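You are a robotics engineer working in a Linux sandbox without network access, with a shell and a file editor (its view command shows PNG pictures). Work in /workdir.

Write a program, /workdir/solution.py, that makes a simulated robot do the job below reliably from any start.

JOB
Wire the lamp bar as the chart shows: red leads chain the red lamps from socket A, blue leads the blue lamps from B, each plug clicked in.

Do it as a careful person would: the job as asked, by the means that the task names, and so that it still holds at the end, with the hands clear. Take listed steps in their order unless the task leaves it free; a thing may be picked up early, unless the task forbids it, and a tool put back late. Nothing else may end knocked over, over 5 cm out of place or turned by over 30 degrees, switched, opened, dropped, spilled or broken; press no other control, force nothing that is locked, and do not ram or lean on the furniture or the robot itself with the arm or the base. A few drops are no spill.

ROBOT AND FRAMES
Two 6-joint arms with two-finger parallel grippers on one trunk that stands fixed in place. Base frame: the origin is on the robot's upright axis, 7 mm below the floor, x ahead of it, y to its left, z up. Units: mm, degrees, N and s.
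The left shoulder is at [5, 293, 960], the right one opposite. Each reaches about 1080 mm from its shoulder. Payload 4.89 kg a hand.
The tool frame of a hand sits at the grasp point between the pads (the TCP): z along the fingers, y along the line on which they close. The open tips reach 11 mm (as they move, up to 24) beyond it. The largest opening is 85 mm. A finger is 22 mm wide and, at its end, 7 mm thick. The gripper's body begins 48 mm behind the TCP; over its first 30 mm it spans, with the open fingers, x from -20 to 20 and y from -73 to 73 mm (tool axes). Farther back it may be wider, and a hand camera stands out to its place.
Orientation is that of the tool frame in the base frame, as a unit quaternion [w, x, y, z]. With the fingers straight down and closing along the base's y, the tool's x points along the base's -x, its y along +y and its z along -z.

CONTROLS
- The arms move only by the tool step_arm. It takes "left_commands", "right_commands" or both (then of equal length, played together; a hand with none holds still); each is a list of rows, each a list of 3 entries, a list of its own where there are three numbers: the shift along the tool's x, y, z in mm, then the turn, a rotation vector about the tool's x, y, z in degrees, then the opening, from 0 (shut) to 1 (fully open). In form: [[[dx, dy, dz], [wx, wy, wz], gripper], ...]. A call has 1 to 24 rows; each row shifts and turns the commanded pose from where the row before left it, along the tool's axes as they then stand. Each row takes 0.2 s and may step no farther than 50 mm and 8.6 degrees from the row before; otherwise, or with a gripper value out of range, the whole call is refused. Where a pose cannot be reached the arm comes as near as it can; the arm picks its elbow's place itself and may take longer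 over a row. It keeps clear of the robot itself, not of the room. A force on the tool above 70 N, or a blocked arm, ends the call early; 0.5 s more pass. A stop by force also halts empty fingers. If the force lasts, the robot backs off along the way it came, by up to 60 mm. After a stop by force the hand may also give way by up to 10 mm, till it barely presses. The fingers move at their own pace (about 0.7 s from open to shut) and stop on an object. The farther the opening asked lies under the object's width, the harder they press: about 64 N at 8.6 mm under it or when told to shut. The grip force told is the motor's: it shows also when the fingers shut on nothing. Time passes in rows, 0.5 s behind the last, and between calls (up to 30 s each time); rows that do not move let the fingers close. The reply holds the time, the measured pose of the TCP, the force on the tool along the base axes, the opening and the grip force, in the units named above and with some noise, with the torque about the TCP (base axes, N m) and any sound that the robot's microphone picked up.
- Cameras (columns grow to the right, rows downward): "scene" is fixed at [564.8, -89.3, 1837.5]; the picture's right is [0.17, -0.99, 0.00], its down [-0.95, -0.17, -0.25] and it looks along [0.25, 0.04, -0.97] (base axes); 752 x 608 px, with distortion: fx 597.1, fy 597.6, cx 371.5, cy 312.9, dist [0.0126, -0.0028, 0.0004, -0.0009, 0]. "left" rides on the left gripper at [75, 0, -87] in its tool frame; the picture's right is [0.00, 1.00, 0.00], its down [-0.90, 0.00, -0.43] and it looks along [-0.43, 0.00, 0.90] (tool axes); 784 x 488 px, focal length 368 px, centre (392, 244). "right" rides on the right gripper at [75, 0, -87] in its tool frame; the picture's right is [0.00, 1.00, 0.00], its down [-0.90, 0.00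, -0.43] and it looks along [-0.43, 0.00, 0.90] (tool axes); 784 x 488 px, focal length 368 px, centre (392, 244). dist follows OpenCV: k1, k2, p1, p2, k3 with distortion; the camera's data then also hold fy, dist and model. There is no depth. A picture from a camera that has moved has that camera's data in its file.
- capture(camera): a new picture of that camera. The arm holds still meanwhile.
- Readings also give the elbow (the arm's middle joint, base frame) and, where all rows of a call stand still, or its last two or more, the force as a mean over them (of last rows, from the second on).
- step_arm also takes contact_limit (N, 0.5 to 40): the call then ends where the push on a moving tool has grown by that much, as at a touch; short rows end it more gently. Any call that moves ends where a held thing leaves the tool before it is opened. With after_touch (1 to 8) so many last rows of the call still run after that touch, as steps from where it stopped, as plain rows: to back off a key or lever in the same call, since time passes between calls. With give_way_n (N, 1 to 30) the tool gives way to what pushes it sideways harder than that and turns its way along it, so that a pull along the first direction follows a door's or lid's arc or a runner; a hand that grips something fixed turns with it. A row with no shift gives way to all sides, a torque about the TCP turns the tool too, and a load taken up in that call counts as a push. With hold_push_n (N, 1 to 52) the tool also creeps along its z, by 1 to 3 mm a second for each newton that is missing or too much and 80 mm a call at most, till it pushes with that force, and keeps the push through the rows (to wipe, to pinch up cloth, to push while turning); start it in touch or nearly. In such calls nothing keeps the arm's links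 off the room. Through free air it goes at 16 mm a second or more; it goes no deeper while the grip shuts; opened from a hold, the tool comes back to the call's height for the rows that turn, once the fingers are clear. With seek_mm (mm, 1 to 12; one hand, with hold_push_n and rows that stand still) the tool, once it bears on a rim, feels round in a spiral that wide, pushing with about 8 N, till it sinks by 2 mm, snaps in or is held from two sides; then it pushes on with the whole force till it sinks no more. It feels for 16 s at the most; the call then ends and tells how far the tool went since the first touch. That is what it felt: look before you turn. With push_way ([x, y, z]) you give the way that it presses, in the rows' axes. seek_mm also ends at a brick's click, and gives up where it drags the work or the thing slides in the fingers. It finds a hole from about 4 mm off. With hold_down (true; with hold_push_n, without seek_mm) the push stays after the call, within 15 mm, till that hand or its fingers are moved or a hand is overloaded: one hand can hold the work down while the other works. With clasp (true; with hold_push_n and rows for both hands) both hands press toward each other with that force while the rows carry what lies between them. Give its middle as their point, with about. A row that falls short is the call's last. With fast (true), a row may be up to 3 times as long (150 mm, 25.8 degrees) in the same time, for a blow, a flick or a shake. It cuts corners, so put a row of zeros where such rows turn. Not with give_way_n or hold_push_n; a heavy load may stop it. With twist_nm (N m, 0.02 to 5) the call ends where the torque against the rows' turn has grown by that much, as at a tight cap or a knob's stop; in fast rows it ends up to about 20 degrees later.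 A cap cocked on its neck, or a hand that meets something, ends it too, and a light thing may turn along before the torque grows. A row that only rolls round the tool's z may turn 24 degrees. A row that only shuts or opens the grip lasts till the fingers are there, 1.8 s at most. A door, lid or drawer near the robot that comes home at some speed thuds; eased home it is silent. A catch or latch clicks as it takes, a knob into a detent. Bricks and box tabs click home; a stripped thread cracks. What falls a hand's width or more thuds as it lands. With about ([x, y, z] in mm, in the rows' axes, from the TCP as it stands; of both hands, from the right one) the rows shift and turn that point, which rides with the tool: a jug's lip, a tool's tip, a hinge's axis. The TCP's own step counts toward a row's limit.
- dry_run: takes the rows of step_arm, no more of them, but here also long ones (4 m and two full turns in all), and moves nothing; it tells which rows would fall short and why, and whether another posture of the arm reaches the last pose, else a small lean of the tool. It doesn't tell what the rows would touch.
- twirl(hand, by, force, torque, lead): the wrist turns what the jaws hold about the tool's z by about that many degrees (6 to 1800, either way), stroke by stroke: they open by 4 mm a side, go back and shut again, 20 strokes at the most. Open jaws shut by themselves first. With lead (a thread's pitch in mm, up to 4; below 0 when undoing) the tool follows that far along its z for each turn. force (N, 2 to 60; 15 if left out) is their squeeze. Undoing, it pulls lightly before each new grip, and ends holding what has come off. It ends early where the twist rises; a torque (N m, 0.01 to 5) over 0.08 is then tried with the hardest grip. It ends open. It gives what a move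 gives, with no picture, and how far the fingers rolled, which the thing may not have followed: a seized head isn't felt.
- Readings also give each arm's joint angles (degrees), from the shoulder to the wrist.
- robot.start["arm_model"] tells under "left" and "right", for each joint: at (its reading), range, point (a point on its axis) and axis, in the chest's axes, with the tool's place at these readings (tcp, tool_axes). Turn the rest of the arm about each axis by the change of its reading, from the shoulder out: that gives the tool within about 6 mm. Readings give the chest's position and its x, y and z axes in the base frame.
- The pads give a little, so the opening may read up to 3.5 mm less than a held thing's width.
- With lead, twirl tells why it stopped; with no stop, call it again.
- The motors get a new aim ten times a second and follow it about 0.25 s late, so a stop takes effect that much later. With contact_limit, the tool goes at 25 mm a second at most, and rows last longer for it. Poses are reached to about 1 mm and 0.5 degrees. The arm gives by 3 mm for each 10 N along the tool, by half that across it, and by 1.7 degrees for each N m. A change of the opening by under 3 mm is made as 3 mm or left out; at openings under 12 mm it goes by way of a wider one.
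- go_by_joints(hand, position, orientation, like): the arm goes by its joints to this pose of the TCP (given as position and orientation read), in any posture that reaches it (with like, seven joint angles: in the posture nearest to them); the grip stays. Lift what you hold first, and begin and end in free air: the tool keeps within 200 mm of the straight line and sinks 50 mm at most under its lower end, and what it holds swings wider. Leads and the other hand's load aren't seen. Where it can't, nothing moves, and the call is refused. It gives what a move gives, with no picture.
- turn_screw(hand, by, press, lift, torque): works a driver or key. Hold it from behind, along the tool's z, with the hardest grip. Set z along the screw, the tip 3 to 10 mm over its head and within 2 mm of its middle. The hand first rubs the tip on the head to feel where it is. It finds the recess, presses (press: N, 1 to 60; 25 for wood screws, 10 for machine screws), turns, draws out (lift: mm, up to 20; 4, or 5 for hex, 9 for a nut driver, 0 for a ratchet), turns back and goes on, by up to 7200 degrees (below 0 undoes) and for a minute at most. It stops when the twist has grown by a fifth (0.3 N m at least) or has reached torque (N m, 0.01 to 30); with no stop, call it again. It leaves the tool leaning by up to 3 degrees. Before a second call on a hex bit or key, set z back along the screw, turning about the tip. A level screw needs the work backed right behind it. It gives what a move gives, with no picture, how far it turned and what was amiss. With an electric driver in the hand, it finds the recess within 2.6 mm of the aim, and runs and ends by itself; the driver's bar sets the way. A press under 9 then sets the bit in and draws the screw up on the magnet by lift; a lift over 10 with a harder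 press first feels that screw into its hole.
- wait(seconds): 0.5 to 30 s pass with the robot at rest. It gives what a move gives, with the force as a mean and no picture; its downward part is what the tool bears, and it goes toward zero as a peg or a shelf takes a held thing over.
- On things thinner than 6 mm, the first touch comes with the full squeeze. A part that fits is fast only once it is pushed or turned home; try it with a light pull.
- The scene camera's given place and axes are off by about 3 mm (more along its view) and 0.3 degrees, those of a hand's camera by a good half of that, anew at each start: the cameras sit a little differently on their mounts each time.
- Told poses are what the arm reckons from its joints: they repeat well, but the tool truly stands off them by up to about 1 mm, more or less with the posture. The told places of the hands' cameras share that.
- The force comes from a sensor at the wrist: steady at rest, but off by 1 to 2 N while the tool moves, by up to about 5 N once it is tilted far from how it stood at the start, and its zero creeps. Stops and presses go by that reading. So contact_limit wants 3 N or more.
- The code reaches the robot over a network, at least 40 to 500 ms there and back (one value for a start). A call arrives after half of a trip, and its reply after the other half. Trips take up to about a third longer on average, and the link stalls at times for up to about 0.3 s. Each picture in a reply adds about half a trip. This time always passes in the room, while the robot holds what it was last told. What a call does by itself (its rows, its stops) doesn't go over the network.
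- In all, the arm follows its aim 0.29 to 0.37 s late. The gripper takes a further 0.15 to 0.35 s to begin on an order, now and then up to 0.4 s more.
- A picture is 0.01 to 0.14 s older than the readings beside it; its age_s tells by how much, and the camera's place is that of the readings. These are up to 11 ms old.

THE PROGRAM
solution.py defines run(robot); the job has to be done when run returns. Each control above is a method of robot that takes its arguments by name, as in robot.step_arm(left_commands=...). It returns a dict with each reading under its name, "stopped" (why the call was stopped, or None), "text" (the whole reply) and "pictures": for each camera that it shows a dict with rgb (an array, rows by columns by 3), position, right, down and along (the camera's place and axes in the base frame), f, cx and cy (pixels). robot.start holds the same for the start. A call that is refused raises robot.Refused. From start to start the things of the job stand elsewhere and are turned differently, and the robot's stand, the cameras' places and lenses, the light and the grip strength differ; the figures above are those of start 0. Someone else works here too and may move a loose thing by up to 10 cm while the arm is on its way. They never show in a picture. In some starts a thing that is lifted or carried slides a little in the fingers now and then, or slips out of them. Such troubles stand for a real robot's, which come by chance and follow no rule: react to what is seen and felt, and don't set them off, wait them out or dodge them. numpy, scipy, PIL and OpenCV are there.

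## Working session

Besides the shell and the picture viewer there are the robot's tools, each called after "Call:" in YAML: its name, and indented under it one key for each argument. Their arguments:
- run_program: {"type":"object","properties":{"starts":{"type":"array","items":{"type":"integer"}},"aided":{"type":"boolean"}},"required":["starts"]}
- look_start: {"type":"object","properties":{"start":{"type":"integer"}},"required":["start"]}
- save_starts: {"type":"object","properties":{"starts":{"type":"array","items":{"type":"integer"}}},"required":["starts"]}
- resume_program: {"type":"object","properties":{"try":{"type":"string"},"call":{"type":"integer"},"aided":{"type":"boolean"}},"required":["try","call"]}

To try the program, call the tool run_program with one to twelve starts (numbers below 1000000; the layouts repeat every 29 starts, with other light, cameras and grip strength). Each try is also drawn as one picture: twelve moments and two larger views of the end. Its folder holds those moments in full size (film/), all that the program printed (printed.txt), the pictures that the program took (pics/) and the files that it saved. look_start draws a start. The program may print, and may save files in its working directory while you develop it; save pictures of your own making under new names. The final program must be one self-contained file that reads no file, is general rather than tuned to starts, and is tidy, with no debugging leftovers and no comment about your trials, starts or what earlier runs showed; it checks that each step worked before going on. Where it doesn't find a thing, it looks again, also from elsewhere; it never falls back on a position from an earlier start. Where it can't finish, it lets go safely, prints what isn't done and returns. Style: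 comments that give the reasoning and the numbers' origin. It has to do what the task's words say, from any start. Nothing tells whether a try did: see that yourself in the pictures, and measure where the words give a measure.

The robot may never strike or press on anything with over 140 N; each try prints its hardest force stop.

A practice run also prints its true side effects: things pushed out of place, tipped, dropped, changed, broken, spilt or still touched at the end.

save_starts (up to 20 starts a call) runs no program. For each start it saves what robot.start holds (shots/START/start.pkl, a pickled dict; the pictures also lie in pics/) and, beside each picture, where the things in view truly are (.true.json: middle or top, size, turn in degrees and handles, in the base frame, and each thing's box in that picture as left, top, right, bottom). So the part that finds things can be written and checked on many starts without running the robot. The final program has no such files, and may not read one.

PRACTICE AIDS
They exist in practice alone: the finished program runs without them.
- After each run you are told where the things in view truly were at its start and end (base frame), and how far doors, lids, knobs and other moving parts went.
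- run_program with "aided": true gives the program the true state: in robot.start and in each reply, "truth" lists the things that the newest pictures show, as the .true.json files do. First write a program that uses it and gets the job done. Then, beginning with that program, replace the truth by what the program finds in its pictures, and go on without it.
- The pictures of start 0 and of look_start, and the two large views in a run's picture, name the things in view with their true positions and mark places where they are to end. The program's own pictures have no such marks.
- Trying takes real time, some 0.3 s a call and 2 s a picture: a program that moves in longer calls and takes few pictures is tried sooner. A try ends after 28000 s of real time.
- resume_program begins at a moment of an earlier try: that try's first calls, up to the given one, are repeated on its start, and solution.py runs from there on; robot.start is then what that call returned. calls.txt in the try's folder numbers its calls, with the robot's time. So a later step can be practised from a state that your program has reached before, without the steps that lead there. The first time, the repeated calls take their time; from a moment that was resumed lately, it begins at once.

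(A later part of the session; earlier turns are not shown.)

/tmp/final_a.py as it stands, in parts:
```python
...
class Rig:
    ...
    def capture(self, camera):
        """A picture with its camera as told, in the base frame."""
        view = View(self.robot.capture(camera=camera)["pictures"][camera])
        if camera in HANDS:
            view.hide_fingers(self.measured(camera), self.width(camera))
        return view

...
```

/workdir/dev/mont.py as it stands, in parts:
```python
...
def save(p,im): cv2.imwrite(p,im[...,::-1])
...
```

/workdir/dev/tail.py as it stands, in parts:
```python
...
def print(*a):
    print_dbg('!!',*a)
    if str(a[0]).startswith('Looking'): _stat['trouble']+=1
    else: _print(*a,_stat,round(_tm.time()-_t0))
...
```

```bash
cd /workdir && ls src && wc -l src/* && cat src/70_work.py
```

```text
10_head.py
20_view.py
30_robot.py
40_bar.py
50_leads.py
60_plan.py
70_work.py
  159 src/10_head.py
   96 src/20_view.py
  146 src/30_robot.py
  209 src/40_bar.py
  379 src/50_leads.py
  469 src/60_plan.py
  286 src/70_work.py
 1744 total
# ------------------------------------------------------------------ handling

CLEAR_HEIGHT = 200.0  # a TCP this high passes over the bulbs
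MAX_MOVES = 60  # twelve do it when nothing goes wrong


def high_above(tool):
    """The tool raised to where it can travel freely, with its wrist short of the bulbs."""
    return Pose(np.array([min(tool.p[0], -70), tool.p[1], CLEAR_HEIGHT]), tool.R)


def reach_over(rig, hand, tool, opening, span):
    """Bring a hand above a grip while the other makes way for work over that span of y."""
    other = HANDS[hand == "left"]
    y = max(max(span) + 380, 0) if other == "left" else min(min(span) - 380, -570)
    hover = hovering(tool)
    rig.opening[hand] = opening
    rig.travel({hand: [high_above(hover)],
                other: [rig.viewpoint(other, (-330, y, 340), (-130, y, 0))]})
    rig.travel({hand: [hovering(hover, 30), hover]}, stride=25, rest=1)


def lower_onto(rig, hand, tool, beyond=0.0):
    """Feel down to a grip, or at most that many mm beyond it."""
    rig.move({hand: [hovering(tool, HOVER - 10), hovering(tool, -beyond)]}, stride=12, limit=TOUCH)
    short = rig.pose(hand).local(tool.p)[2]
    if short > 2.5:
        raise Trouble(f"the fingers met something {short:.0f} mm above the grip")


def close_on(rig, hand, thickness):
    rig.grip(hand, 0.0)
    # The opening may read 3.5 mm low; a body taken over its edges is 4.5 mm wider.
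    if not max(thickness - 3.5, 0.4) < rig.width(hand) < thickness + 4.5:
        raise Trouble(f"the jaws closed to {rig.width(hand)} mm instead of {thickness}")


def let_go(rig, hand, opening):
    """Open no wider than there was room for, and rise clear of the leads and the bar.

    A bent cord can stay wedged between the pads, so they open wide once they are above
    the other leads. Should one still pull, the hand sinks again and turns to shed it.
    """
    if rig.opening[hand] < opening:
        rig.grip(hand, opening)
    low = rig.pose(hand)
    if low.p[2] > CLEAR_HEIGHT - 10:
        return
    up = hovering(low, np.clip(90 - low.p[2], 0, HOVER))
    out = up.shifted(min(-50 - up.p[0], 0) * X)  # room for the open hand beside the bulbs
    rig.move({hand: [up, out]}, stride=15, limit=TUG)
    rig.grip(hand, 60.0)
    for twist in (0, 25, -25):
        if not rig.move({hand: [high_above(Pose(out.p, attitude(twist) @ out.R))]}, limit=TUG):
            return
        rig.move({hand: [out]}, limit=TUG)
        rig.grip(hand, OPEN)
    rig.wary = True


def pick_up(rig, plug, grip):
    """Take a plug by its body; returns its pose in the tool frame."""
    hand, span = grip.hand, (plug.pose.p[1], SOCKET_Y[plug.goal])
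    reach_over(rig, hand, plug.pose @ grip.tool, grip.opening, span)
    # A last close look sharpens the place, and shows if the lead has been moved meanwhile.
    view = rig.look(hand)
    pose, miss = fit_plug([view], plug.colour, plug.pose, (1.5, 1.5, 0.2, 5, 0.5, 3))
    print_dbg("hover", plug.pose.local(pose.p).round(1), turn_vector(plug.pose.R.T @ pose.R).round(1), round(miss, 2))  #DBG
    in_sight = miss < 0.8 and view.inside(plug.colour, pose.p)[0] > -3
    if not in_sight or np.linalg.norm(pose.p - plug.pose.p) > 4:
        raise Trouble("the plug is no longer where it was seen")
    pose = Pose(pose.p, attitude(heading(pose.R[:, 0]), slope(pose.R[:, 0])))
    lower_onto(rig, hand, pose @ grip.tool)
    close_on(rig, hand, 2 * BODY_HALF[1])
    # The jaws centre and square the body; only its place and tilt between them are free.
    held = rig.pose(hand).inverse() @ pose
    return Pose(held.p * [1, 0, 1], hand_axes(0, slope(-held.R[:, 0])))


def look_in_hand(rig, hand, colour, held):
    """The held plug's pose in the tool frame, corrected if it has slid in the fingers."""
    tool = rig.pose(hand)
    view = rig.look(hand, holding=True)
    pose, miss = fit_plug([view], colour, tool @ held, (1.5, 0.5, 1.0, 1, 8, 1))
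    slid = held.inverse() @ tool.inverse() @ pose
    print_dbg("inhand", slid.p.round(1), turn_vector(slid.R).round(1), round(miss, 2))  #DBG
    shift, tilt = slid.p * [1, 0, 1], turn_vector(slid.R)[1]
    if miss > 0.8 or np.linalg.norm(shift) > 6 or abs(tilt) > 10:
        raise Trouble("the plug has slid in the fingers")
    # One view is off by up to 1.5 mm across its sight, 4.5 mm along it and 3 degrees.
    across = np.linalg.norm(np.cross(shift, unit(held.local(CAMERA_AT))))
    moved = across > 1.5 or np.linalg.norm(shift) > 4.5
    return held @ Pose(shift * moved, turn(tilt * Y * (abs(tilt) > 3)))


def press(rig, hand, force):
    """Push along the socket's axis; returns whether the click was heard."""
    way = (rig.pose(hand).R.T @ X).tolist()
    reply = rig.play({hand: [IDENTITY] * 7}, hold_push_n=force, push_way=way)
    return any(sound in str(reply.get("heard")) for sound in ("snap", "click"))


def draw_out(rig, hand, held):
    """Pull a plug straight back by its body till the pin is clear of the box."""
    tool = rig.pose(hand)
    depth = (tool @ held).place(PIN_END * X)[0]
    rig.travel({hand: [tool.shifted(-(depth + STANDOFF + 3) * X)]}, stride=2)


def push_home(rig, hand, held, name):
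    """Push a held plug straight into a socket till its click is heard.

    The socket draws a pin to its axis from 2.8 mm off, and resists it more the deeper
    it goes. So aims 3 mm apart leave no gap; the height is the least sure, and varied first.
    """
    for aside, up in ((0, 0), (0, 3), (0, -3), (3, 1.5), (-3, 1.5), (3, -1.5), (-3, -1.5)):
        aim = before_socket(name).shifted(aside * Y + up * Z) @ held.inverse()
        rig.travel({hand: [aim]}, stride=5, limit=TUG)
        clicked, sunk = press(rig, hand, 8.0), 0.0
        touched = rig.pose(hand).p[0]
        for force in (20.0, 35.0, 52.0):  # the stiffest push fits take 49 N
            # On the box's face the pin gives by 0.7 mm at most: no harder push there.
            if not clicked and (force < 50 or sunk > 1.1):
                clicked = press(rig, hand, force)
                sunk = rig.pose(hand).p[0] - touched
                last = force  #DBG
        print_dbg("pressed", name, clicked, locals().get("last"), "sunk", round(sunk, 1), "off", (rig.pose(hand).p - aim.p).round(1))  #DBG
        entered = rig.pose(hand).p[0] - aim.p[0] > STANDOFF + 6
        press(rig, hand, 2.0)  # the strained arm would else spring forward when let go
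        if clicked:
            return
        draw_out(rig, hand, held)
        if entered:  # the aim was right, so the grip is at fault
            break
    raise Trouble(f"no click at socket {name}")


def lay_down(rig, hand, held, around):
    """Put a held plug on the nearest open ground, to be taken afresh."""
    plug = rig.pose(hand) @ held
    back = plug.shifted(min(LAY_HIGH[0] - 10 - plug.p[0], 0) * X)
    offsets = np.array(list(itertools.product(range(-50, 1, 10), range(-30, 31, 10), [0])))
    places = back.p + offsets
    places[:, :2] = np.clip(places[:, :2], LAY_LOW, LAY_HIGH)
    room = np.minimum(around.open_ground(places), flat_distance(places, around.things))
    worth = np.minimum(room, ELBOW_ROOM) - 0.1 * np.linalg.norm(offsets, axis=1)
    over = Pose(places[worth.argmax()], plug.R)
    rig.move({hand: [back @ held.inverse(), over @ held.inverse()]}, stride=12, limit=TUG)
    tool = rig.pose(hand)
    rig.move({hand: [tool.shifted((BODY_HALF[2] + 1 - (tool @ held).p[2]) * Z)]},
             stride=8, limit=TOUCH)


def seat(rig, plug, grip, route, around):
    """Take a plug, carry it to its socket and click it in."""
    hand, held = grip.hand, None
    try:
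        held = pick_up(rig, plug, grip)
        if plug.socket:  # the wrong one, or it never clicked there
            draw_out(rig, hand, held)
        rig.travel({hand: [pose @ held.inverse() for pose in route]},
                   stride=15, rest=1, limit=TUG)
        held = look_in_hand(rig, hand, plug.colour, held)
        push_home(rig, hand, held, plug.goal)
    except Trouble:
        if held and rig.width(hand) > 8:
            lay_down(rig, hand, held, around)
        raise
    finally:
        let_go(rig, hand, min(grip.opening, 24.0))


def slide(rig, hold, route):
    """Take a lead by a hold and move it along a route, whose last leg sets it down."""
    hand, start = hold.hand, hold.tool
    try:
        reach_over(rig, hand, start, hold.opening, (start.p[1], route[-1].p[1]))
        # A lying cord is only 4 mm high, so the tips feel for the bench and rise a hair.
        lying = hold.index > 0 and start.place([11, 0, 24])[2] < 1.5
        lower_onto(rig, hand, start, beyond=4.0 * lying)
        if lying:
            rig.move({hand: [rig.pose(hand).shifted(0.7 * Z)]})
        close_on(rig, hand, hold.thickness)
        rig.travel({hand: route[:-1]}, stride=15, limit=TUG)
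        rig.move({hand: route[-1:]}, stride=8, limit=TOUCH)
    except Trouble:
        if rig.opening[hand] == 0:  # what is held is set down, not dropped
            tool = rig.pose(hand)
            rig.move({hand: [tool.shifted((start.p[2] - tool.p[2]) * Z)]}, stride=8, limit=TOUCH)
        raise
    finally:
        let_go(rig, hand, hold.opening)


# ------------------------------------------------------------------ the job

class Job:
    def __init__(self, rig):
        self.rig = rig
        self.scene = Scene([], [])
        self.clicked = set()
        self.failures, self.slides = Counter(), Counter()

    def missing(self):
        """The chart's lines that the last survey did not show wired and clicked in."""
        wired = [(a.colour, {a.socket, b.socket}) for a, b in self.scene.leads]
        return [f"{colour} lead {line[0]} - {line[1]}"
                for colour in COLOURS for line in CHART[colour]
                if (colour, set(line)) not in wired or not self.clicked.issuperset(line)]

    def take_stock(self):
        self.scene = survey(self.rig)
        self.rig.wary = False  # both hands have just moved freely
        assign_goals(self.scene)
        if self.scene.complete:  # a plug that stands 3 mm proud has come out again
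            self.clicked &= {plug.socket for plug in self.scene.plugs
                             if plug.pose.p[0] > -BODY_HALF[0] - 3}

    def try_to_seat(self, plug):
        """Seat a plug if the hand can get at it; returns whether it could."""
        around = Surroundings(self.scene, plug)
        grip = plug_grip(self.rig, plug, around)
        start = before_socket(plug.socket).shifted(-8 * X) if plug.socket else plug.pose
        route = grip and carry_route(self.rig, start, before_socket(plug.goal), grip, around)
        if not route:
            print_dbg("cannot seat", plug.goal, "grip" if not grip else "route")  #DBG
            return False
        self.failures[plug.goal] += 1
        seat(self.rig, plug, grip, route, around)
        self.failures[plug.goal] = 0
        self.clicked.add(plug.goal)
        return True

    def try_to_free(self, plug):
        """Shift a loose plug to where it can be gripped; returns whether there was a way."""
        if plug.socket:
            return False
        case = self.rig, self.scene, plug, self.slides[plug.goal]
        shift = (plug.pose.p[2] < 0 and plan_haul(*case)) or plan_shift(*case)
        if shift:
            self.failures[plug.goal] = 0
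            self.slides[plug.goal] += 1
            slide(self.rig, *shift)
        return shift is not None

    def make_a_move(self):
        """Do the most useful thing that can be done; returns whether there was one."""
        costs = order_of_work(self.scene)
        costs.update({plug: -1.0 for plug in self.scene.plugs
                      if plug.goal and plug.socket == plug.goal and plug.goal not in self.clicked})
        moves = []
        for plug, cost in costs.items():
            # Freeing a plug is one move more, unless its own mate is in the way: those two
            # have to be parted anyhow. A failed try makes other things go first.
            extra = 1.1 if np.linalg.norm(plug.pose.p - plug.mate.pose.p) > ELBOW_ROOM else 0.1
            moves += [(cost + 0.7 * self.failures[plug.goal], self.try_to_seat, plug),
                      (cost + extra + 0.5 * self.slides[plug.goal], self.try_to_free, plug)]
        moves += [(np.inf, self.try_to_free, plug) for plug in self.scene.plugs if not plug.goal]
        return any(attempt(plug) for _, attempt, plug in sorted(moves, key=lambda move: move[0]))

    def wire(self):
        idle = 0
        for _ in range(MAX_MOVES):
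            try:
                self.take_stock()
                if not self.missing() or idle >= 3:
                    return
                idle = 0 if self.make_a_move() else idle + 1
            except Trouble as trouble:
                print(f"Looking again: {trouble}")
        self.take_stock()


def run(robot):
    rig = Rig(robot)
    job = Job(rig)
    try:
        locate_bar(rig)
        job.wire()
    except Trouble as trouble:
        print(f"Stopped: {trouble}")
    missing = job.missing()
    if missing:
        print("Not done: " + "; ".join(missing))
    else:
        print("All six leads are wired and clicked in.")
```

```bash
cd /workdir && python3 -c "
from PIL import Image
P='runs/029_start290018/pics/'
ims=[Image.open(P+n+'.png').convert('RGB') for n in ('294_right','299_right','365_right','370_right')]
W,H=ims[0].size
m=Image.new('RGB',(2*W,2*H))
for i,im in enumerate(ims): m.paste(im,((i%2)*W,(i//2)*H))
m.save('v/a.png')
" && cat runs/029_start290018/pics/299_right.json && cat runs/029_start290018/pics/370_right.json
```

```text
{"position": [716.4, -78.9, 862.7], "right": [0.044, 0.999, -0.0006], "down": [0.8135, -0.0355, 0.5806], "along": [0.58, -0.0261, -0.8142], "f": 368.3, "cx": 392.0, "cy": 244.0, "age_s": 0.037}{"position": [711.3, -174.1, 862.6], "right": [0.0411, 0.9991, -0.0004], "down": [0.8126, -0.0331, 0.5818], "along": [0.5813, -0.0243, -0.8133], "f": 368.3, "cx": 392.0, "cy": 244.0, "age_s": 0.049}
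```

View /workdir/v/a.png

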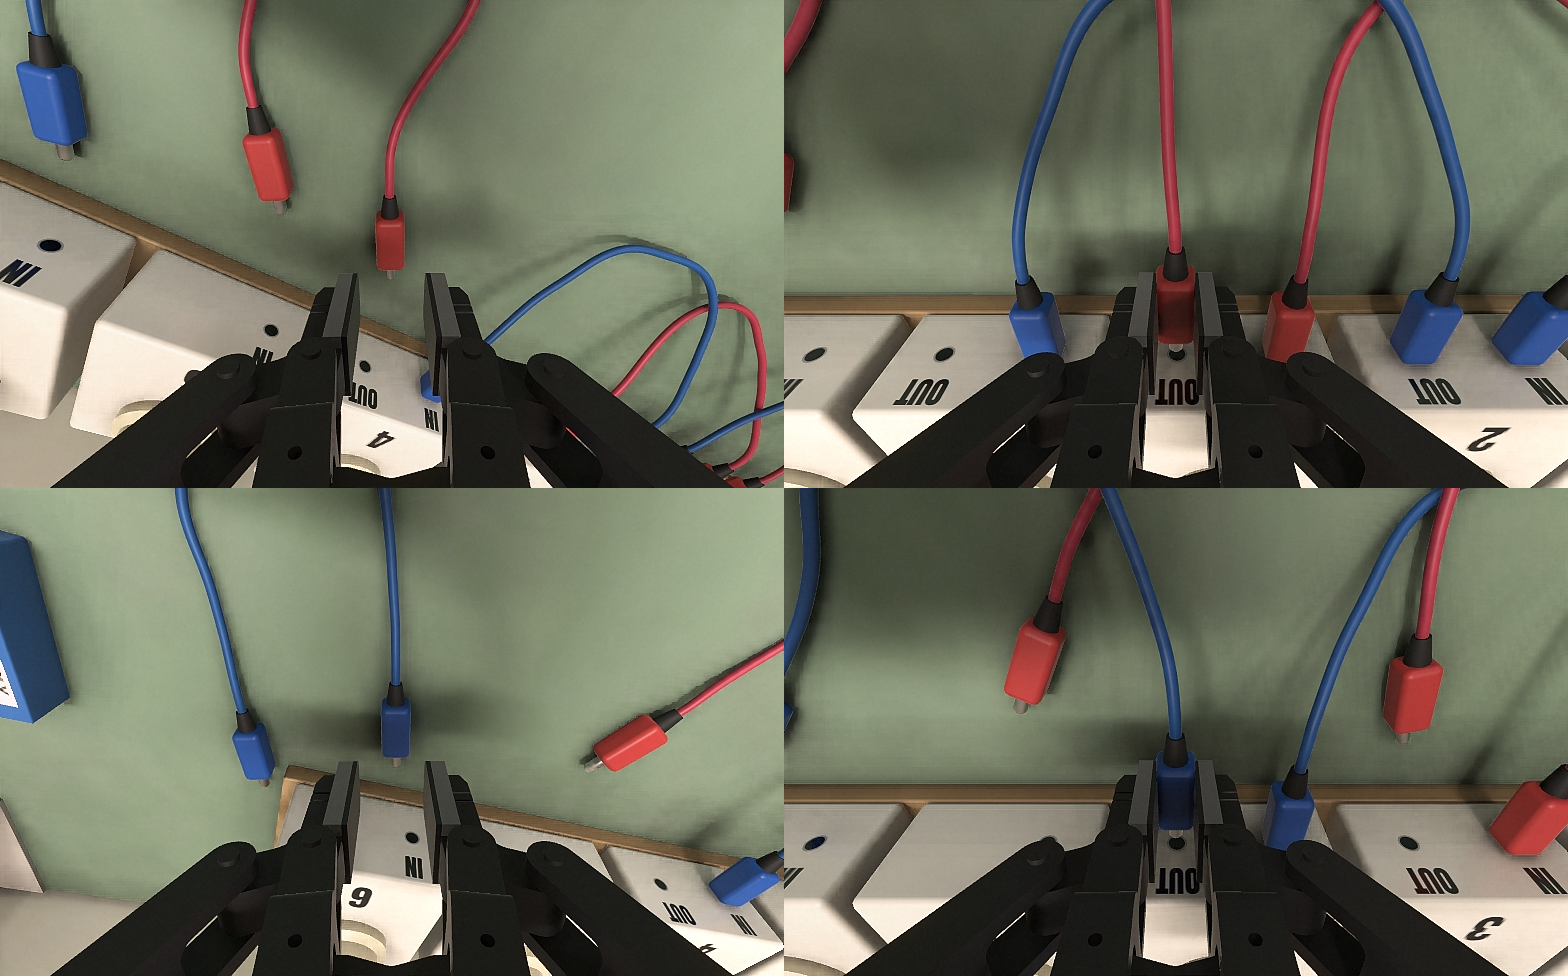

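```bash
cd /workdir && python3 -c "
from PIL import Image
P='runs/029_start290018/pics/'
ims=[Image.open(P+n+'.png').convert('RGB').crop((332,220,452,400)).resize((480,720),Image.BICUBIC).point(lambda v:int(255*(v/255)**0.7)) for n in ('299_right','370_right','399_right','429_right')]
m=Image.new('RGB',(480*4,720))
for i,im in enumerate(ims): m.paste(im,(i*480,0))
m.save('v/a.png')
"; for n in 399 429 458; do cat runs/029_start290018/pics/${n}_right.json; echo; done; cat dev/tail.py; cat src/30_robot.py
```

```text
{"position": [705.2, -321.0, 865.4], "right": [0.0412, 0.9991, -0.0027], "down": [0.8144, -0.032, 0.5793], "along": [0.5788, -0.0261, -0.8151], "f": 368.3, "cx": 392.0, "cy": 244.0, "age_s": 0.054}
{"position": [709.5, -227.3, 863.3], "right": [0.0434, 0.999, 0.0017], "down": [0.8129, -0.0363, 0.5812], "along": [0.5806, -0.0239, -0.8138], "f": 368.3, "cx": 392.0, "cy": 244.0, "age_s": 0.053}
{"position": [716.3, -78.5, 863.8], "right": [0.0453, 0.999, 0.0021], "down": [0.8136, -0.038, 0.5801], "along": [0.5796, -0.0246, -0.8145], "f": 368.3, "cx": 392.0, "cy": 244.0, "age_s": 0.05}


# ---- development logging
import pickle as _pk, time as _tm
_log=open('log.txt','w'); _looks=[]; _surveys=[]; _n=[0]; _stat=dict(seat=0,slide=0,trouble=0,extra=0); _t0=_tm.time()
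_print=print
Rig.force=lambda s,h: np.array(s.reading[h+"_contact_force"])@s.frame.R
def print_dbg(*a): _print(*a,file=_log,flush=True)
def print(*a):
    print_dbg('!!',*a)
    if str(a[0]).startswith('Looking'): _stat['trouble']+=1
    else: _print(*a,_stat,round(_tm.time()-_t0))
def _desc(p):
    L=np.linalg.norm(np.diff(p.cord,axis=0),axis=1).sum()
    return f"{p.colour:4} {p.pose.p.round(1).tolist()} yaw {heading(p.pose.R[:,0]):.0f} pit {slope(p.pose.R[:,0]):.0f} flaw {p.flaw:.2f} L {L:.0f} link {getattr(p,'link',-1):.0f} alt {p.alt:.0f} in {p.socket} goal {p.goal}"
def _wrap(obj,name,after=None,before=None):
    f=obj[name] if isinstance(obj,dict) else getattr(obj,name)
    def g(*a,**k):
        if before: before(*a,**k)
        r=f(*a,**k)
        if after: after(r,*a,**k)
        return r
    obj.__setitem__(name,g) if isinstance(obj,dict) else setattr(obj,name,g)
def _cap(v,rig,c): _n[0]+=1; _looks.append(None)
def _look(v,rig,h,holding=False):
    past_fingers=not holding
    _n[0]+=1; t=rig.pose(h); v.n=len(_looks); _looks.append((h,v.camera.p,v.camera.R,t.p,t.R,rig.width(h),rig.cast[h],past_fingers))
    if rig.width(h)<80: print_dbg('  look',v.n)
    _pk.dump(dict(looks=_looks,surveys=_surveys,bar=(rig.frame.p,rig.frame.R),start={k:rig.robot.start[k] for k in rig.robot.start if k!='pictures'}),open('data.pkl','wb'))
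def _play(r,rig,tracks,**k):
    _n[0]+=1
    if len(tracks)==1 or r['stopped'] or r.get('heard'):
        h=list(tracks)[0]; t=rig.pose(h)
        print_dbg('    call',_n[0],r['clock'],h,t.p.round(1).tolist(),'F',rig.force(h).round(1).tolist(),'w',rig.width(h),r.get('heard') or '',str(r['stopped'] or '')[:110],[v for q,v in r.items() if 'first touch' in q] or '')
def _scene(s,views):
    _surveys.append([v.n for v in views]); _stat['extra']+=len(views)>8
    print_dbg('SURVEY',len(_surveys)-1,'views',len(views),'plugs',len(s.plugs),'leads',len(s.leads),'flaw',round(max([p.flaw for p in s.plugs]+[0]),2),'link',round(max([getattr(p,'link',0) for p in s.plugs]+[0])),'alt',round(min([p.alt for p in s.plugs]+[999])),'strays',[p.round().tolist() for p in s.strays if p[1]>-700])
    d=_pk.load(open('data.pkl','rb')); d['surveys']=_surveys; _pk.dump(d,open('data.pkl','wb'))
def _stock(r,job):
    for p in job.scene.plugs: print_dbg('      .',_desc(p))
def _seat(rig,plug,grip,route,around): _stat['seat']+=1; print_dbg('SEAT',_desc(plug),grip.hand,grip.opening,grip.tool.p.round(1).tolist(),'lean',round(-slope(grip.tool.R[:,0])),'h',route[1].p[2].round(),'back',np.linalg.norm(route[0].p-plug.pose.p).round())
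def _slide(rig,s,r): _stat['slide']+=1; print_dbg('SLIDE',s.hand,s.thickness,s.tool.p.round(),r[-1].p.round())
_wrap(Rig,'look',_look); _wrap(Rig,'capture',_cap); _wrap(Rig,'play',_play); _wrap(globals(),'read_scene',_scene); _wrap(Job,'take_stock',_stock)
_wrap(globals(),'seat',before=_seat); _wrap(globals(),'slide',before=_slide)
_wrap(globals(),'plan_shift',lambda r,rig,sc,p,c:print_dbg('FREE',_desc(p),r is not None))
_wrap(globals(),'fit_bar',lambda r,a,h,e:print_dbg('BAR',r[0].p.round(1),len(h),round(r[2],2),[(m.p.round(1).tolist(),turn_vector(m.R).round(2).tolist()) for m in r[1].values()]))
# ------------------------------------------------------------------ the robot

OPEN = 85.0
TOUCH = 5.0  # N; just above what the wrist sensor is off by while it moves
TUG = 10.0  # N; a cord that pulls this hard is caught, long before it could tear
# The hand camera in the tool frame, as given: it looks 25.5 degrees toward the fingers.
CAMERA_AT = np.array([75.0, 0.0, -87.0])
CAMERA_TILT = 25.5
# The hand's outline as boxes (low and high corner, tool frame), measured in pictures
# that one hand took of the other: palm, wrist, the block on its far side, the camera.
HAND_BOXES = np.array([[[-20, -45, -100], [20, 45, -48]], [[-38, -42, -250], [38, 42, -95]],
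                       [[-55, -19, -122], [-30, 19, -81]], [[38, -20, -125], [97, 20, -81]]], float)


def finger_boxes(opening):
    """Tips, pads, pad roots, knuckles and links as boxes, each for both fingers."""
    # Half width, thickness and the span along z, with the fingers shut.
    parts = [(11, 7, 18, 24), (11, 12.5, -13, 18), (13, 19, -20, -13), (14, 34, -36, -20),
             (19, 58, -80, -36)]
    rise = 13.0 * (opening / OPEN) ** 2.5  # the fingers swing back by 13 mm as they open
    boxes = []
    for half, thick, top, end in parts:
        for inner in (opening / 2, -opening / 2 - thick):
            boxes.append([[-half, inner, top - rise], [half, inner + thick, end - rise]])
    return np.array(boxes)


class Rig:
    """Both arms and their cameras, spoken to in poses of the work frame."""

    def __init__(self, robot):
        self.robot = robot
        self.reading = dict(robot.start)
        self.frame = IDENTITY
        self.mount = {hand: IDENTITY for hand in HANDS}
        self.cast = dict.fromkeys(HANDS)
        self.opening = {hand: min(self.width(hand), OPEN) for hand in HANDS}
        self.wary = False

    def measured(self, hand):
        w, x, y, z = self.reading[hand + "_orientation"]
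        return Pose(np.array(self.reading[hand + "_position"], float),
                    Rotation.from_quat([x, y, z, w]).as_matrix())

    def pose(self, hand):
        return self.frame.inverse() @ self.measured(hand)

    def width(self, hand):
        return self.reading[hand + "_gripper_width"]

    def play(self, tracks, **options):
        """One step_arm call that steps from pose to pose of each track; returns its reply."""
        for hand, track in tracks.items():
            gripper = self.opening[hand] / OPEN
            options[hand + "_commands"] = [
                [a.local(b.p).tolist(), turn_vector(a.R.T @ b.R).tolist(), gripper]
                for a, b in zip(track, track[1:])]
        try:
            reply = self.robot.step_arm(**options)
        except self.robot.Refused as refusal:
            raise Trouble(f"a move was refused: {refusal}") from refusal
        self.reading.update(reply)
        return reply

    def move(self, routes, stride=40.0, rest=0, limit=None):
        """Take each hand through its list of poses; returns why it stopped, or None.

        With a limit (N) the move is slow and ends at a touch. Once a free move has met
        something, all moves get one for as long as the rig is wary.
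        """
        tracks = {}
        for hand, route in routes.items():
            tracks[hand] = [self.pose(hand)]
            for goal in route:
                tracks[hand] += tracks[hand][-1].steps_to(goal, stride, 8.0)
        rows = max(map(len, tracks.values())) - 1 + rest
        for track in tracks.values():
            track += track[-1:] * (rows + 1 - len(track))
        options = {"contact_limit": limit or TUG} if limit or self.wary else {}
        for first in range(0, rows, 24):
            part = {hand: track[first:first + 25] for hand, track in tracks.items()}
            stopped = self.play(part, **options)["stopped"]
            if stopped:
                self.wary |= not options
                return stopped
        return None

    def travel(self, routes, **options):
        """A move that has to arrive."""
        stopped = self.move(routes, **options)
        if stopped:
            raise Trouble(stopped)
        for hand, route in routes.items():
            if np.linalg.norm(self.pose(hand).p - route[-1].p) > 8.0:
                raise Trouble(f"the {hand} hand fell short of its goal")

    def grip(self, hand, opening):
        self.opening[hand] = opening
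        self.play({hand: [IDENTITY] * 2})

    def capture(self, camera):
        """A picture with its camera as told, in the base frame."""
        view = View(self.robot.capture(camera=camera)["pictures"][camera])
        if camera in HANDS:
            view.hide_fingers(self.measured(camera), self.width(camera))
        return view

    def look(self, hand, holding=False):
        """A hand's picture with its camera corrected and in the work frame."""
        view = View(self.robot.capture(camera=hand)["pictures"][hand], self.cast[hand], holding)
        view.camera = self.frame.inverse() @ view.camera @ self.mount[hand]
        if not holding:
            view.hide_fingers(self.pose(hand), self.width(hand))
        return view

    def stretch(self, hand, pose):
        """Shoulder-to-wrist distance that a pose needs, as a share of the straight arm."""
        model = self.robot.start["arm_model"][hand]
        base, _, _, elbow, wrist, knee, flange = np.array(model["point"])
        tool = self.frame @ pose
        # The last two axes cross at a point that stands off the arm's upright plane.
        drop = abs((flange - knee) @ np.array(model["axis"][6]))
        tool_length = np.linalg.norm(np.array(model["tcp"]) - flange) + drop
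        neck = abs((flange - knee) @ np.array(model["axis"][5]))
        offset = (knee - base) @ np.array(model["axis"][1])
        cross = tool.p - tool_length * tool.R[:, 2] - base - self.robot.start["chest position"]
        swing = np.arctan2(cross[1], cross[0]) - np.arcsin(offset / np.hypot(*cross[:2]))
        # The last joint turns 175 degrees either way from the arm's plane.
        if abs(heading(-pose.R[:, 0]) + heading(self.frame.R[:, 0]) - np.degrees(swing)) > 160:
            return np.inf
        normal = np.array([-np.sin(swing), np.cos(swing), 0.0])
        reach = cross - offset * normal - neck * unit(np.cross(tool.R[:, 2], normal))
        return np.linalg.norm(reach) / path_length([base, elbow, wrist])

    def viewpoint(self, hand, eye, target):
        """The tool pose with the camera at eye, looking at target; farther back if out of reach."""
        for back in np.arange(0, 200, 15.0):
            sight = np.subtract(target, eye) + back * X
            from_down = np.degrees(np.arctan2(np.hypot(*sight[:2]), -sight[2]))
            axes = hand_axes(heading(sight), from_down - CAMERA_TILT)
            pose = Pose(target - sight - axes @ CAMERA_AT, axes)
            if self.stretch(hand, pose) < 0.96:
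                break
        return pose
```

View /workdir/v/a.png

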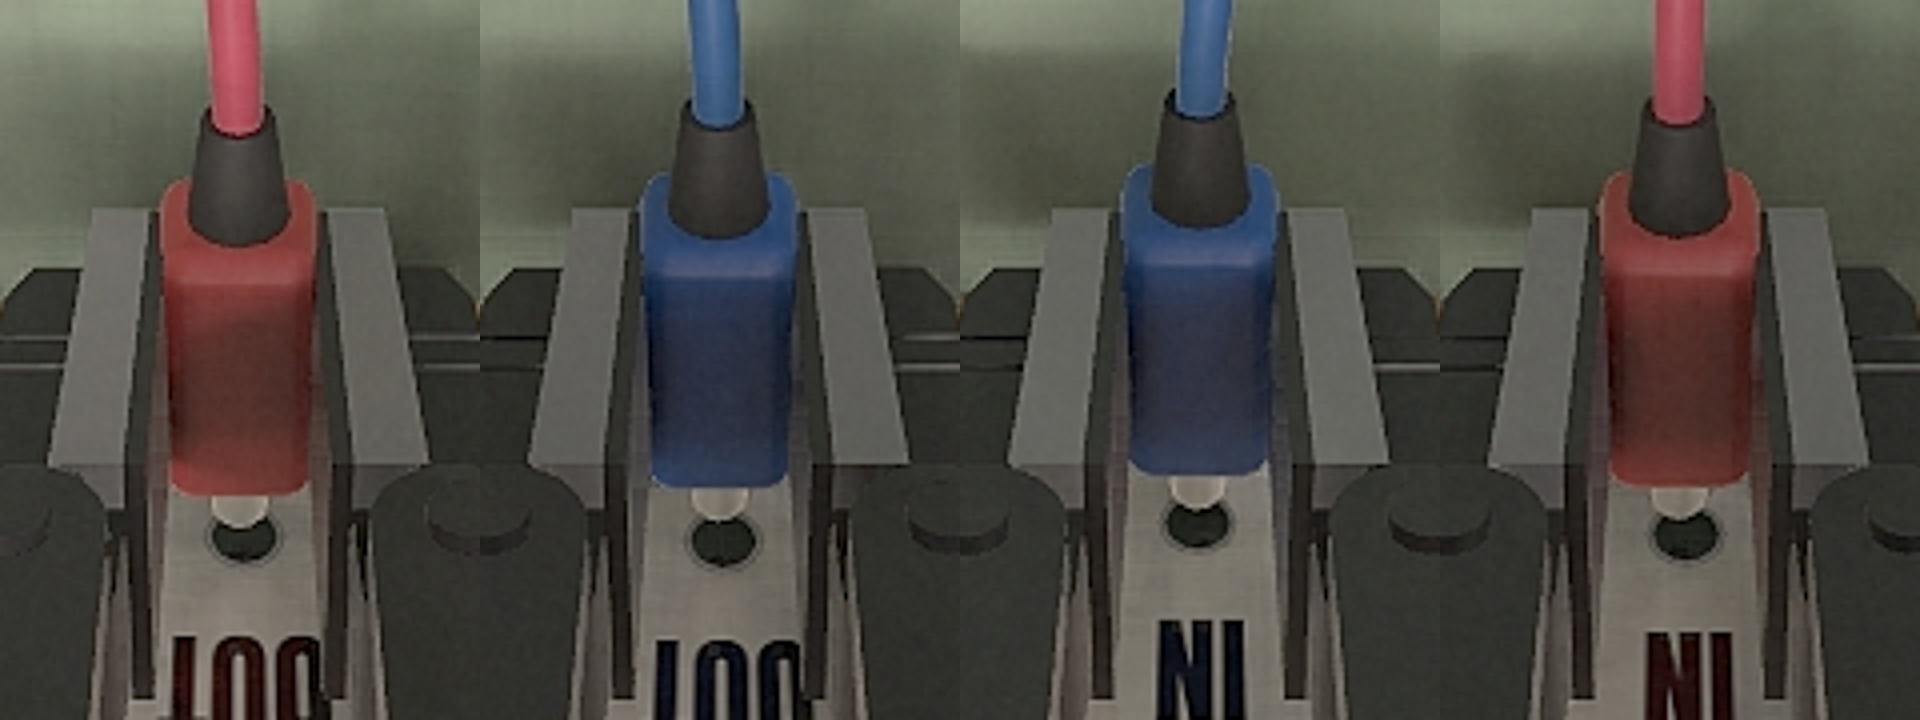

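```bash
cd /workdir && cat > solution.py <<'EOF'
import numpy as np
from scipy.spatial.transform import Rotation
def run(robot):
    Xb=np.array([0.9991,-0.0425,0]); Yb=np.array([0.0425,0.9991,0]); B=np.array([Xb,Yb,[0,0,1]])
    def show(tag,r):
        w,x,y,z=r['right_orientation']; R=Rotation.from_quat([x,y,z,w]).as_matrix()
        print(tag,(B@np.array(r['right_position'])).round(1),'F',(B@np.array(r['right_contact_force'])).round(1),'T',r['right_torque'],'w',r['right_gripper_width'],r['right_gripper_force'],r.get('heard'),r.get('stopped'))
        return R
    R=show('start',robot.start)
    p=robot.capture(camera='right')['pictures']['right']; print(p['position'])
    for f in (8,20,35,52,52):
        r=robot.step_arm(right_commands=[[[0,0,0],[0,0,0],0]]*6,hold_push_n=f,push_way=(R.T@Xb).tolist())
        R=show(f,r)
        robot.capture(camera='right')
        if r.get('heard'): break
EOF
grep -n "STANDOFF\|PIN_END" src/10_head.py src/60_plan.py | head; grep -h pressed runs/023*/log.txt | awk '{print $(NF-7),$(NF-6),$(NF-5),$(NF-4)}' | head -0; grep -h pressed runs/02[34]*/log.txt | grep "52.0" | head -40
```

```text
src/10_head.py:50:PIN_END = 24.5
src/60_plan.py:4:STANDOFF = 4.0  # between pin and box before the push: more than all errors together
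src/60_plan.py:115:    return Pose(SOCKETS[name] - (PIN_END + STANDOFF) * X, np.eye(3))
src/60_plan.py:158:        if not np.any((x > 0) & (x < PIN_END + 5) & (abs(y) < 8) & (z > 0)):
src/60_plan.py:178:               and pose.place(PIN_END * X)[0] < -3
pressed 2 OUT True 52.0 sunk 8.2 off [12.2  0.6  2.5]
pressed 3 IN True 52.0 sunk 9.2 off [14.6  0.4  0.8]
pressed 3 IN True 52.0 sunk 17.0 off [19.8  0.5 -0.2]
pressed 2 IN True 52.0 sunk 17.8 off [19.6 -0.5  1.6]
```

Call:
resume_program:
  try: "029_start290018"
  call: 262

```text
start 290018: the program ran to its end; ended at 448 s after 9 calls; force stops 0; side effects: red lead a is still touched; picture: runs/030_start290018/film.png
truly, at the start (base frame, mm): red plug lead middle [703.0, 211.0, 738.0]; red barrel plug middle [787.0, 244.0, 741.0], turned -69.0 degrees; red barrel plug middle [788.0, 166.0, 741.0], turned -104.0 degrees; red plug lead middle [694.0, 18.0, 737.0]; red barrel plug middle [791.0, 33.0, 741.0], turned -120.0 degrees; red barrel plug middle [758.0, -24.0, 741.0], turned -120.0 degrees; red plug lead middle [690.0, -254.0, 738.0]; red barrel plug middle [775.0, -198.0, 741.0], turned -59.0 degrees; red barrel plug middle [766.0, -263.0, 741.0], turned -56.0 degrees; blue plug lead middle [608.0, 90.0, 737.0]; blue barrel plug middle [695.0, 109.0, 741.0], turned -111.0 degrees; blue barrel plug middle [686.0, 20.0, 741.0], turned -114.0 degrees; blue plug lead middle [698.0, -167.0, 737.0]; blue barrel plug middle [685.0, -77.0, 741.0], turned -12.0 degrees; blue barrel plug middle [777.0, -106.0, 741.0], turned -58.0 degrees; blue plug lead middle [716.0, -403.0, 737.0]
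truly, at the end (base frame, mm): red plug lead middle [753.0, 209.0, 756.0]; red barrel plug middle [838.0, 254.0, 770.0], turned -92.0 degrees; red barrel plug middle [834.0, 149.0, 770.0], turned -92.0 degrees; red plug lead middle [753.0, 24.0, 757.0]; red barrel plug middle [832.0, 107.0, 770.0], turned -92.0 degrees; red barrel plug middle [826.0, -40.0, 770.0], turned -93.0 degrees; red plug lead middle [725.0, -128.0, 747.0]; red barrel plug middle [824.0, -83.0, 771.0], turned -92.0 degrees; red barrel plug middle [770.0, -236.0, 741.0], turned -130.0 degrees; blue plug lead middle [754.0, 135.0, 761.0]; blue barrel plug middle [836.0, 212.0, 770.0], turned -91.0 degrees; blue barrel plug middle [830.0, 54.0, 771.0], turned -93.0 degrees; blue plug lead middle [746.0, -60.0, 755.0]; blue barrel plug middle [828.0, 12.0, 770.0], turned -92.0 degrees; blue barrel plug middle [822.0, -135.0, 770.0], turned -93.0 degrees; blue plug lead middle [716.0, -403.0, 737.0]
start [807.7 -47.4 789.5] F [-0.4 -0.2  0.1] T [0.05, -0.07, 0.03] w 14.1 95.3 None None
[715.7 -78.1 862.7]
8 [813.7 -47.  788.6] F [-7.   0.1  0.6] T [0.04, 0.07, 0.02] w 14.1 94.9 None None
20 [814.2 -46.8 788.7] F [-18.8  -1.6   4.2] T [-0.04, 0.21, -0.01] w 14.1 94.9 None None
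35 [814.4 -46.8 789.4] F [-34.2  -4.3   7.4] T [-0.06, 0.4, -0.06] w 14.1 94.7 None None
52 [822.4 -47.  790.2] F [-51.   -8.1   8.6] T [-0.1, 0.36, -0.1] w 14.1 94.8 snap None
```

```bash
cd /workdir && cp /tmp/final_a.py /tmp/keep.py && python3 - <<'EOF'
import glob,re,collections
for d in sorted(glob.glob('runs/*/log.txt')):
    L=[l.split() for l in open(d) if l.startswith('pressed')]
    if len(L)<6: continue
    c=collections.Counter()
    for l in L:
        s=' '.join(l); m=re.search(r'(True|False) (\S+)',s)
        c[(m.group(1)[0],m.group(2))]+=1
    print(d[5:-8],dict(c))
print()
for d in sorted(glob.glob('runs/029*/calls.txt')):
    s=''.join('c' if 'capture' in l else 's' for l in open(d) if re.match(r'\d',l))
    print(d[5:-10],[len(x) for x in re.findall(r'scs+c(s+)cc',s)])
EOF
cat > solution.py <<'EOF'
import numpy as np
from scipy.spatial.transform import Rotation
def run(robot):
    Xb=np.array([0.9991,-0.0425,0]); Yb=np.array([0.0425,0.9991,0]); B=np.array([Xb,Yb,[0,0,1]])
    def show(tag,r):
        w,x,y,z=r['right_orientation']; R=Rotation.from_quat([x,y,z,w]).as_matrix()
        print(tag,(B@np.array(r['right_position'])).round(1),'F',(B@np.array(r['right_contact_force'])).round(1),r.get('heard'),r.get('stopped'))
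        return R
    R=show('start',robot.start)
    for f in (8,20,30,34,36,38,40,42,44,46,48,50,52):
        r=robot.step_arm(right_commands=[[[0,0,0],[0,0,0],0]]*6,hold_push_n=f,push_way=(R.T@Xb).tolist())
        R=show(f,r)
    for k in range(2):
        r=robot.step_arm(right_commands=[[(R.T@Xb*0.5).tolist(),[0,0,0],0]]*2+[[[0,0,0],[0,0,0],0]]*3)
        R=show('+1',r)
    r=robot.step_arm(right_commands=[[[0,0,0],[0,0,0],0]]*6,hold_push_n=2,push_way=(R.T@Xb).tolist())
    R=show(2,r)
EOF
```

```text
007_start0 {('T', '-1.9'): 1, ('F', '2.5'): 3, ('F', '4.0'): 2, ('T', '-0.3'): 1, ('T', '-1.1'): 1, ('F', '2.1'): 4, ('F', '2.8'): 1, ('T', '1.1'): 1, ('T', '-0.6'): 1, ('T', '-0.4'): 1, ('T', '0.3'): 1, ('T', '-0.9'): 1, ('T', '-2.1'): 1, ('T', '-0.5'): 1, ('T', '0.8'): 2, ('F', '2.2'): 2, ('F', '2.0'): 2, ('F', '2.3'): 1, ('F', '2.6'): 2}
010_start1 {('T', '52.0'): 12, ('F', '52.0'): 3}
010_start2 {('T', '52.0'): 11, ('T', '35.0'): 1}
010_start21 {('T', '52.0'): 9, ('T', '35.0'): 3}
010_start28 {('T', '52.0'): 8, ('T', '35.0'): 5}
010_start3 {('T', '35.0'): 11, ('F', '52.0'): 2, ('T', '52.0'): 1}
010_start4 {('T', '52.0'): 10, ('T', '35.0'): 2}
010_start5 {('T', '35.0'): 12, ('F', '52.0'): 2}
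010_start6 {('T', '52.0'): 12, ('F', '52.0'): 2}
012_start10 {('T', '35.0'): 5, ('T', '20.0'): 7}
012_start11 {('T', '35.0'): 12}
012_start12 {('T', '35.0'): 12}
012_start13 {('T', '52.0'): 1, ('T', '35.0'): 11}
012_start14 {('T', '35.0'): 3, ('T', '20.0'): 9}
012_start15 {('T', '20.0'): 11, ('T', '35.0'): 1}
012_start16 {('T', '35.0'): 12}
012_start17 {('T', '20.0'): 9, ('T', '35.0'): 3}
012_start18 {('T', '20.0'): 12}
012_start7 {('T', '20.0'): 11, ('T', '35.0'): 1}
012_start8 {('T', '35.0'): 11, ('T', '20.0'): 1}
012_start9 {('T', '35.0'): 11, ('T', '20.0'): 1}
013_start19 {('T', '35.0'): 9, ('T', '52.0'): 2, ('T', '20.0'): 1}
013_start20 {('T', '35.0'): 12}
013_start22 {('T', '20.0'): 7, ('T', '35.0'): 5}
013_start23 {('T', '35.0'): 12, ('F', '35.0'): 1}
013_start24 {('T', '20.0'): 11, ('T', '35.0'): 1}
013_start25 {('T', '20.0'): 12}
014_start21 {('T', '35.0'): 11, ('F', '52.0'): 1, ('T', '20.0'): 2}
014_start26 {('T', '20.0'): 13, ('F', '52.0'): 1}
014_start27 {('T', '35.0'): 14, ('F', '52.0'): 1}
014_start28 {('T', '20.0'): 10, ('F', '52.0'): 1, ('T', '35.0'): 4}
015_start28 {('T', '20.0'): 8, ('T', '35.0'): 4}
015_start31 {('T', '20.0'): 14}
015_start34 {('T', '20.0'): 12}
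015_start45 {('T', '35.0'): 12}
015_start50 {('T', '35.0'): 12}
015_start57 {('T', '20.0'): 12}
023_start121 {('T', '35.0'): 12}
023_start166 {('T', '35.0'): 12}
023_start202 {('T', '35.0'): 12}
023_start225 {('T', '20.0'): 12}
023_start251 {('T', '20.0'): 12}
023_start299 {('T', '20.0'): 12}
023_start332 {('T', '20.0'): 12}
023_start364 {('T', '20.0'): 12}
023_start413 {('T', '35.0'): 12}
023_start475 {('T', '35.0'): 12}
023_start547 {('T', '20.0'): 1, ('T', '35.0'): 11}
023_start89 {('T', '20.0'): 11, ('T', '35.0'): 1}
024_start587 {('T', '20.0'): 10, ('T', '35.0'): 2}
024_start609 {('T', '20.0'): 5, ('T', '52.0'): 1, ('T', '35.0'): 6}
024_start642 {('T', '20.0'): 10, ('T', '35.0'): 2}
024_start677 {('T', '20.0'): 6, ('T', '35.0'): 5, ('F', '35.0'): 1, ('T', '52.0'): 1}
024_start710 {('T', '35.0'): 6, ('T', '20.0'): 6}
024_start743 {('T', '35.0'): 6, ('T', '52.0'): 2, ('T', '20.0'): 4}

029_start1015 [10, 10, 10, 9, 10, 10, 9, 10, 10, 10, 10, 10]
029_start10165 [10, 10, 10, 10, 10, 10, 10, 10, 10, 10, 10, 10]
029_start2031 [10, 10, 10, 10, 10, 10, 10, 10, 11, 10, 10, 10]
029_start290018 [10, 10, 16, 10, 10, 10, 10, 10, 49, 10, 10, 10, 11]
029_start29017 [10, 9, 10, 9, 9, 9, 10, 10, 9, 9, 10, 9]
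029_start3048 [10, 9, 9, 10, 10, 9, 9, 9, 9, 10, 9, 10]
029_start4064 [9, 9, 9, 9, 9, 9, 9, 9, 9, 9, 10, 10]
029_start5081 [9, 9, 10, 9, 9, 9, 10, 9, 9, 10, 10, 10]
029_start6098 [10, 10, 10, 10, 10, 10, 10, 10, 10, 10, 10, 10]
029_start7115 [10, 10, 10, 10, 10, 10, 10, 10, 10, 10, 10, 10]
029_start8132 [9, 9, 9, 9, 9, 9, 9, 9, 9, 9, 9, 9]
029_start9149 [10, 10, 10, 10, 10, 10, 10, 10, 10, 10, 10, 10]
```

Call:
resume_program:
  try: "029_start290018"
  call: 262

```text
start 290018: the program ran to its end; ended at 469 s after 16 calls; force stops 0; side effects: red lead a is still touched; picture: runs/031_start290018/film.png
truly, at the start (base frame, mm): red plug lead middle [703.0, 211.0, 738.0]; red barrel plug middle [787.0, 244.0, 741.0], turned -69.0 degrees; red barrel plug middle [788.0, 166.0, 741.0], turned -104.0 degrees; red plug lead middle [694.0, 18.0, 737.0]; red barrel plug middle [791.0, 33.0, 741.0], turned -120.0 degrees; red barrel plug middle [758.0, -24.0, 741.0], turned -120.0 degrees; red plug lead middle [690.0, -254.0, 738.0]; red barrel plug middle [775.0, -198.0, 741.0], turned -59.0 degrees; red barrel plug middle [766.0, -263.0, 741.0], turned -56.0 degrees; blue plug lead middle [608.0, 90.0, 737.0]; blue barrel plug middle [695.0, 109.0, 741.0], turned -111.0 degrees; blue barrel plug middle [686.0, 20.0, 741.0], turned -114.0 degrees; blue plug lead middle [698.0, -167.0, 737.0]; blue barrel plug middle [685.0, -77.0, 741.0], turned -12.0 degrees; blue barrel plug middle [777.0, -106.0, 741.0], turned -58.0 degrees; blue plug lead middle [716.0, -403.0, 737.0]
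truly, at the end (base frame, mm): red plug lead middle [753.0, 209.0, 756.0]; red barrel plug middle [838.0, 254.0, 770.0], turned -92.0 degrees; red barrel plug middle [834.0, 149.0, 770.0], turned -92.0 degrees; red plug lead middle [753.0, 24.0, 757.0]; red barrel plug middle [832.0, 107.0, 770.0], turned -92.0 degrees; red barrel plug middle [826.0, -40.0, 770.0], turned -93.0 degrees; red plug lead middle [725.0, -128.0, 746.0]; red barrel plug middle [824.0, -83.0, 770.0], turned -92.0 degrees; red barrel plug middle [770.0, -236.0, 741.0], turned -130.0 degrees; blue plug lead middle [754.0, 135.0, 761.0]; blue barrel plug middle [836.0, 212.0, 770.0], turned -91.0 degrees; blue barrel plug middle [830.0, 54.0, 771.0], turned -93.0 degrees; blue plug lead middle [746.0, -60.0, 755.0]; blue barrel plug middle [828.0, 12.0, 770.0], turned -92.0 degrees; blue barrel plug middle [822.0, -135.0, 770.0], turned -93.0 degrees; blue plug lead middle [716.0, -403.0, 737.0]
start [807.7 -47.4 789.5] F [-0.4 -0.2  0.1] None None
8 [813.6 -47.  788.4] F [-7.   0.1  1.5] None None
20 [814.1 -46.8 788.6] F [-18.7  -1.7   4.3] None None
30 [814.4 -46.8 789. ] F [-33.4  -4.3   7.9] None None
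34 [814.6 -46.9 789.1] F [-35.9  -3.7   7.6] None None
36 [814.6 -46.8 789.2] F [-38.6  -5.9   8. ] None None
38 [814.6 -46.8 789.2] F [-38.4  -5.7   7.7] None None
40 [822.1 -47.3 789.8] F [-31.3  -5.8   7. ] snap None
42 [822.2 -47.3 789.9] F [-43.7  -8.3   7.9] None None
44 [822.3 -47.2 789.9] F [-43.6  -7.9   7.9] None None
46 [822.3 -47.2 789.9] F [-45.9  -7.1   8.2] None None
48 [822.3 -47.2 789.9] F [-48.3  -9.6   8.6] None None
50 [822.3 -47.2 789.9] F [-50.8  -8.4   9. ] None None
52 [822.4 -47.2 790. ] F [-50.3  -8.2   8.9] None None
+1 [822.4 -47.2 790. ] F [-55.5  -9.8  10. ] None None
+1 [822.4 -47.2 790. ] F [-57.9  -9.   10. ] None None
2 [821.9 -47.4 789.1] F [0.  0.  0.7] None None
```

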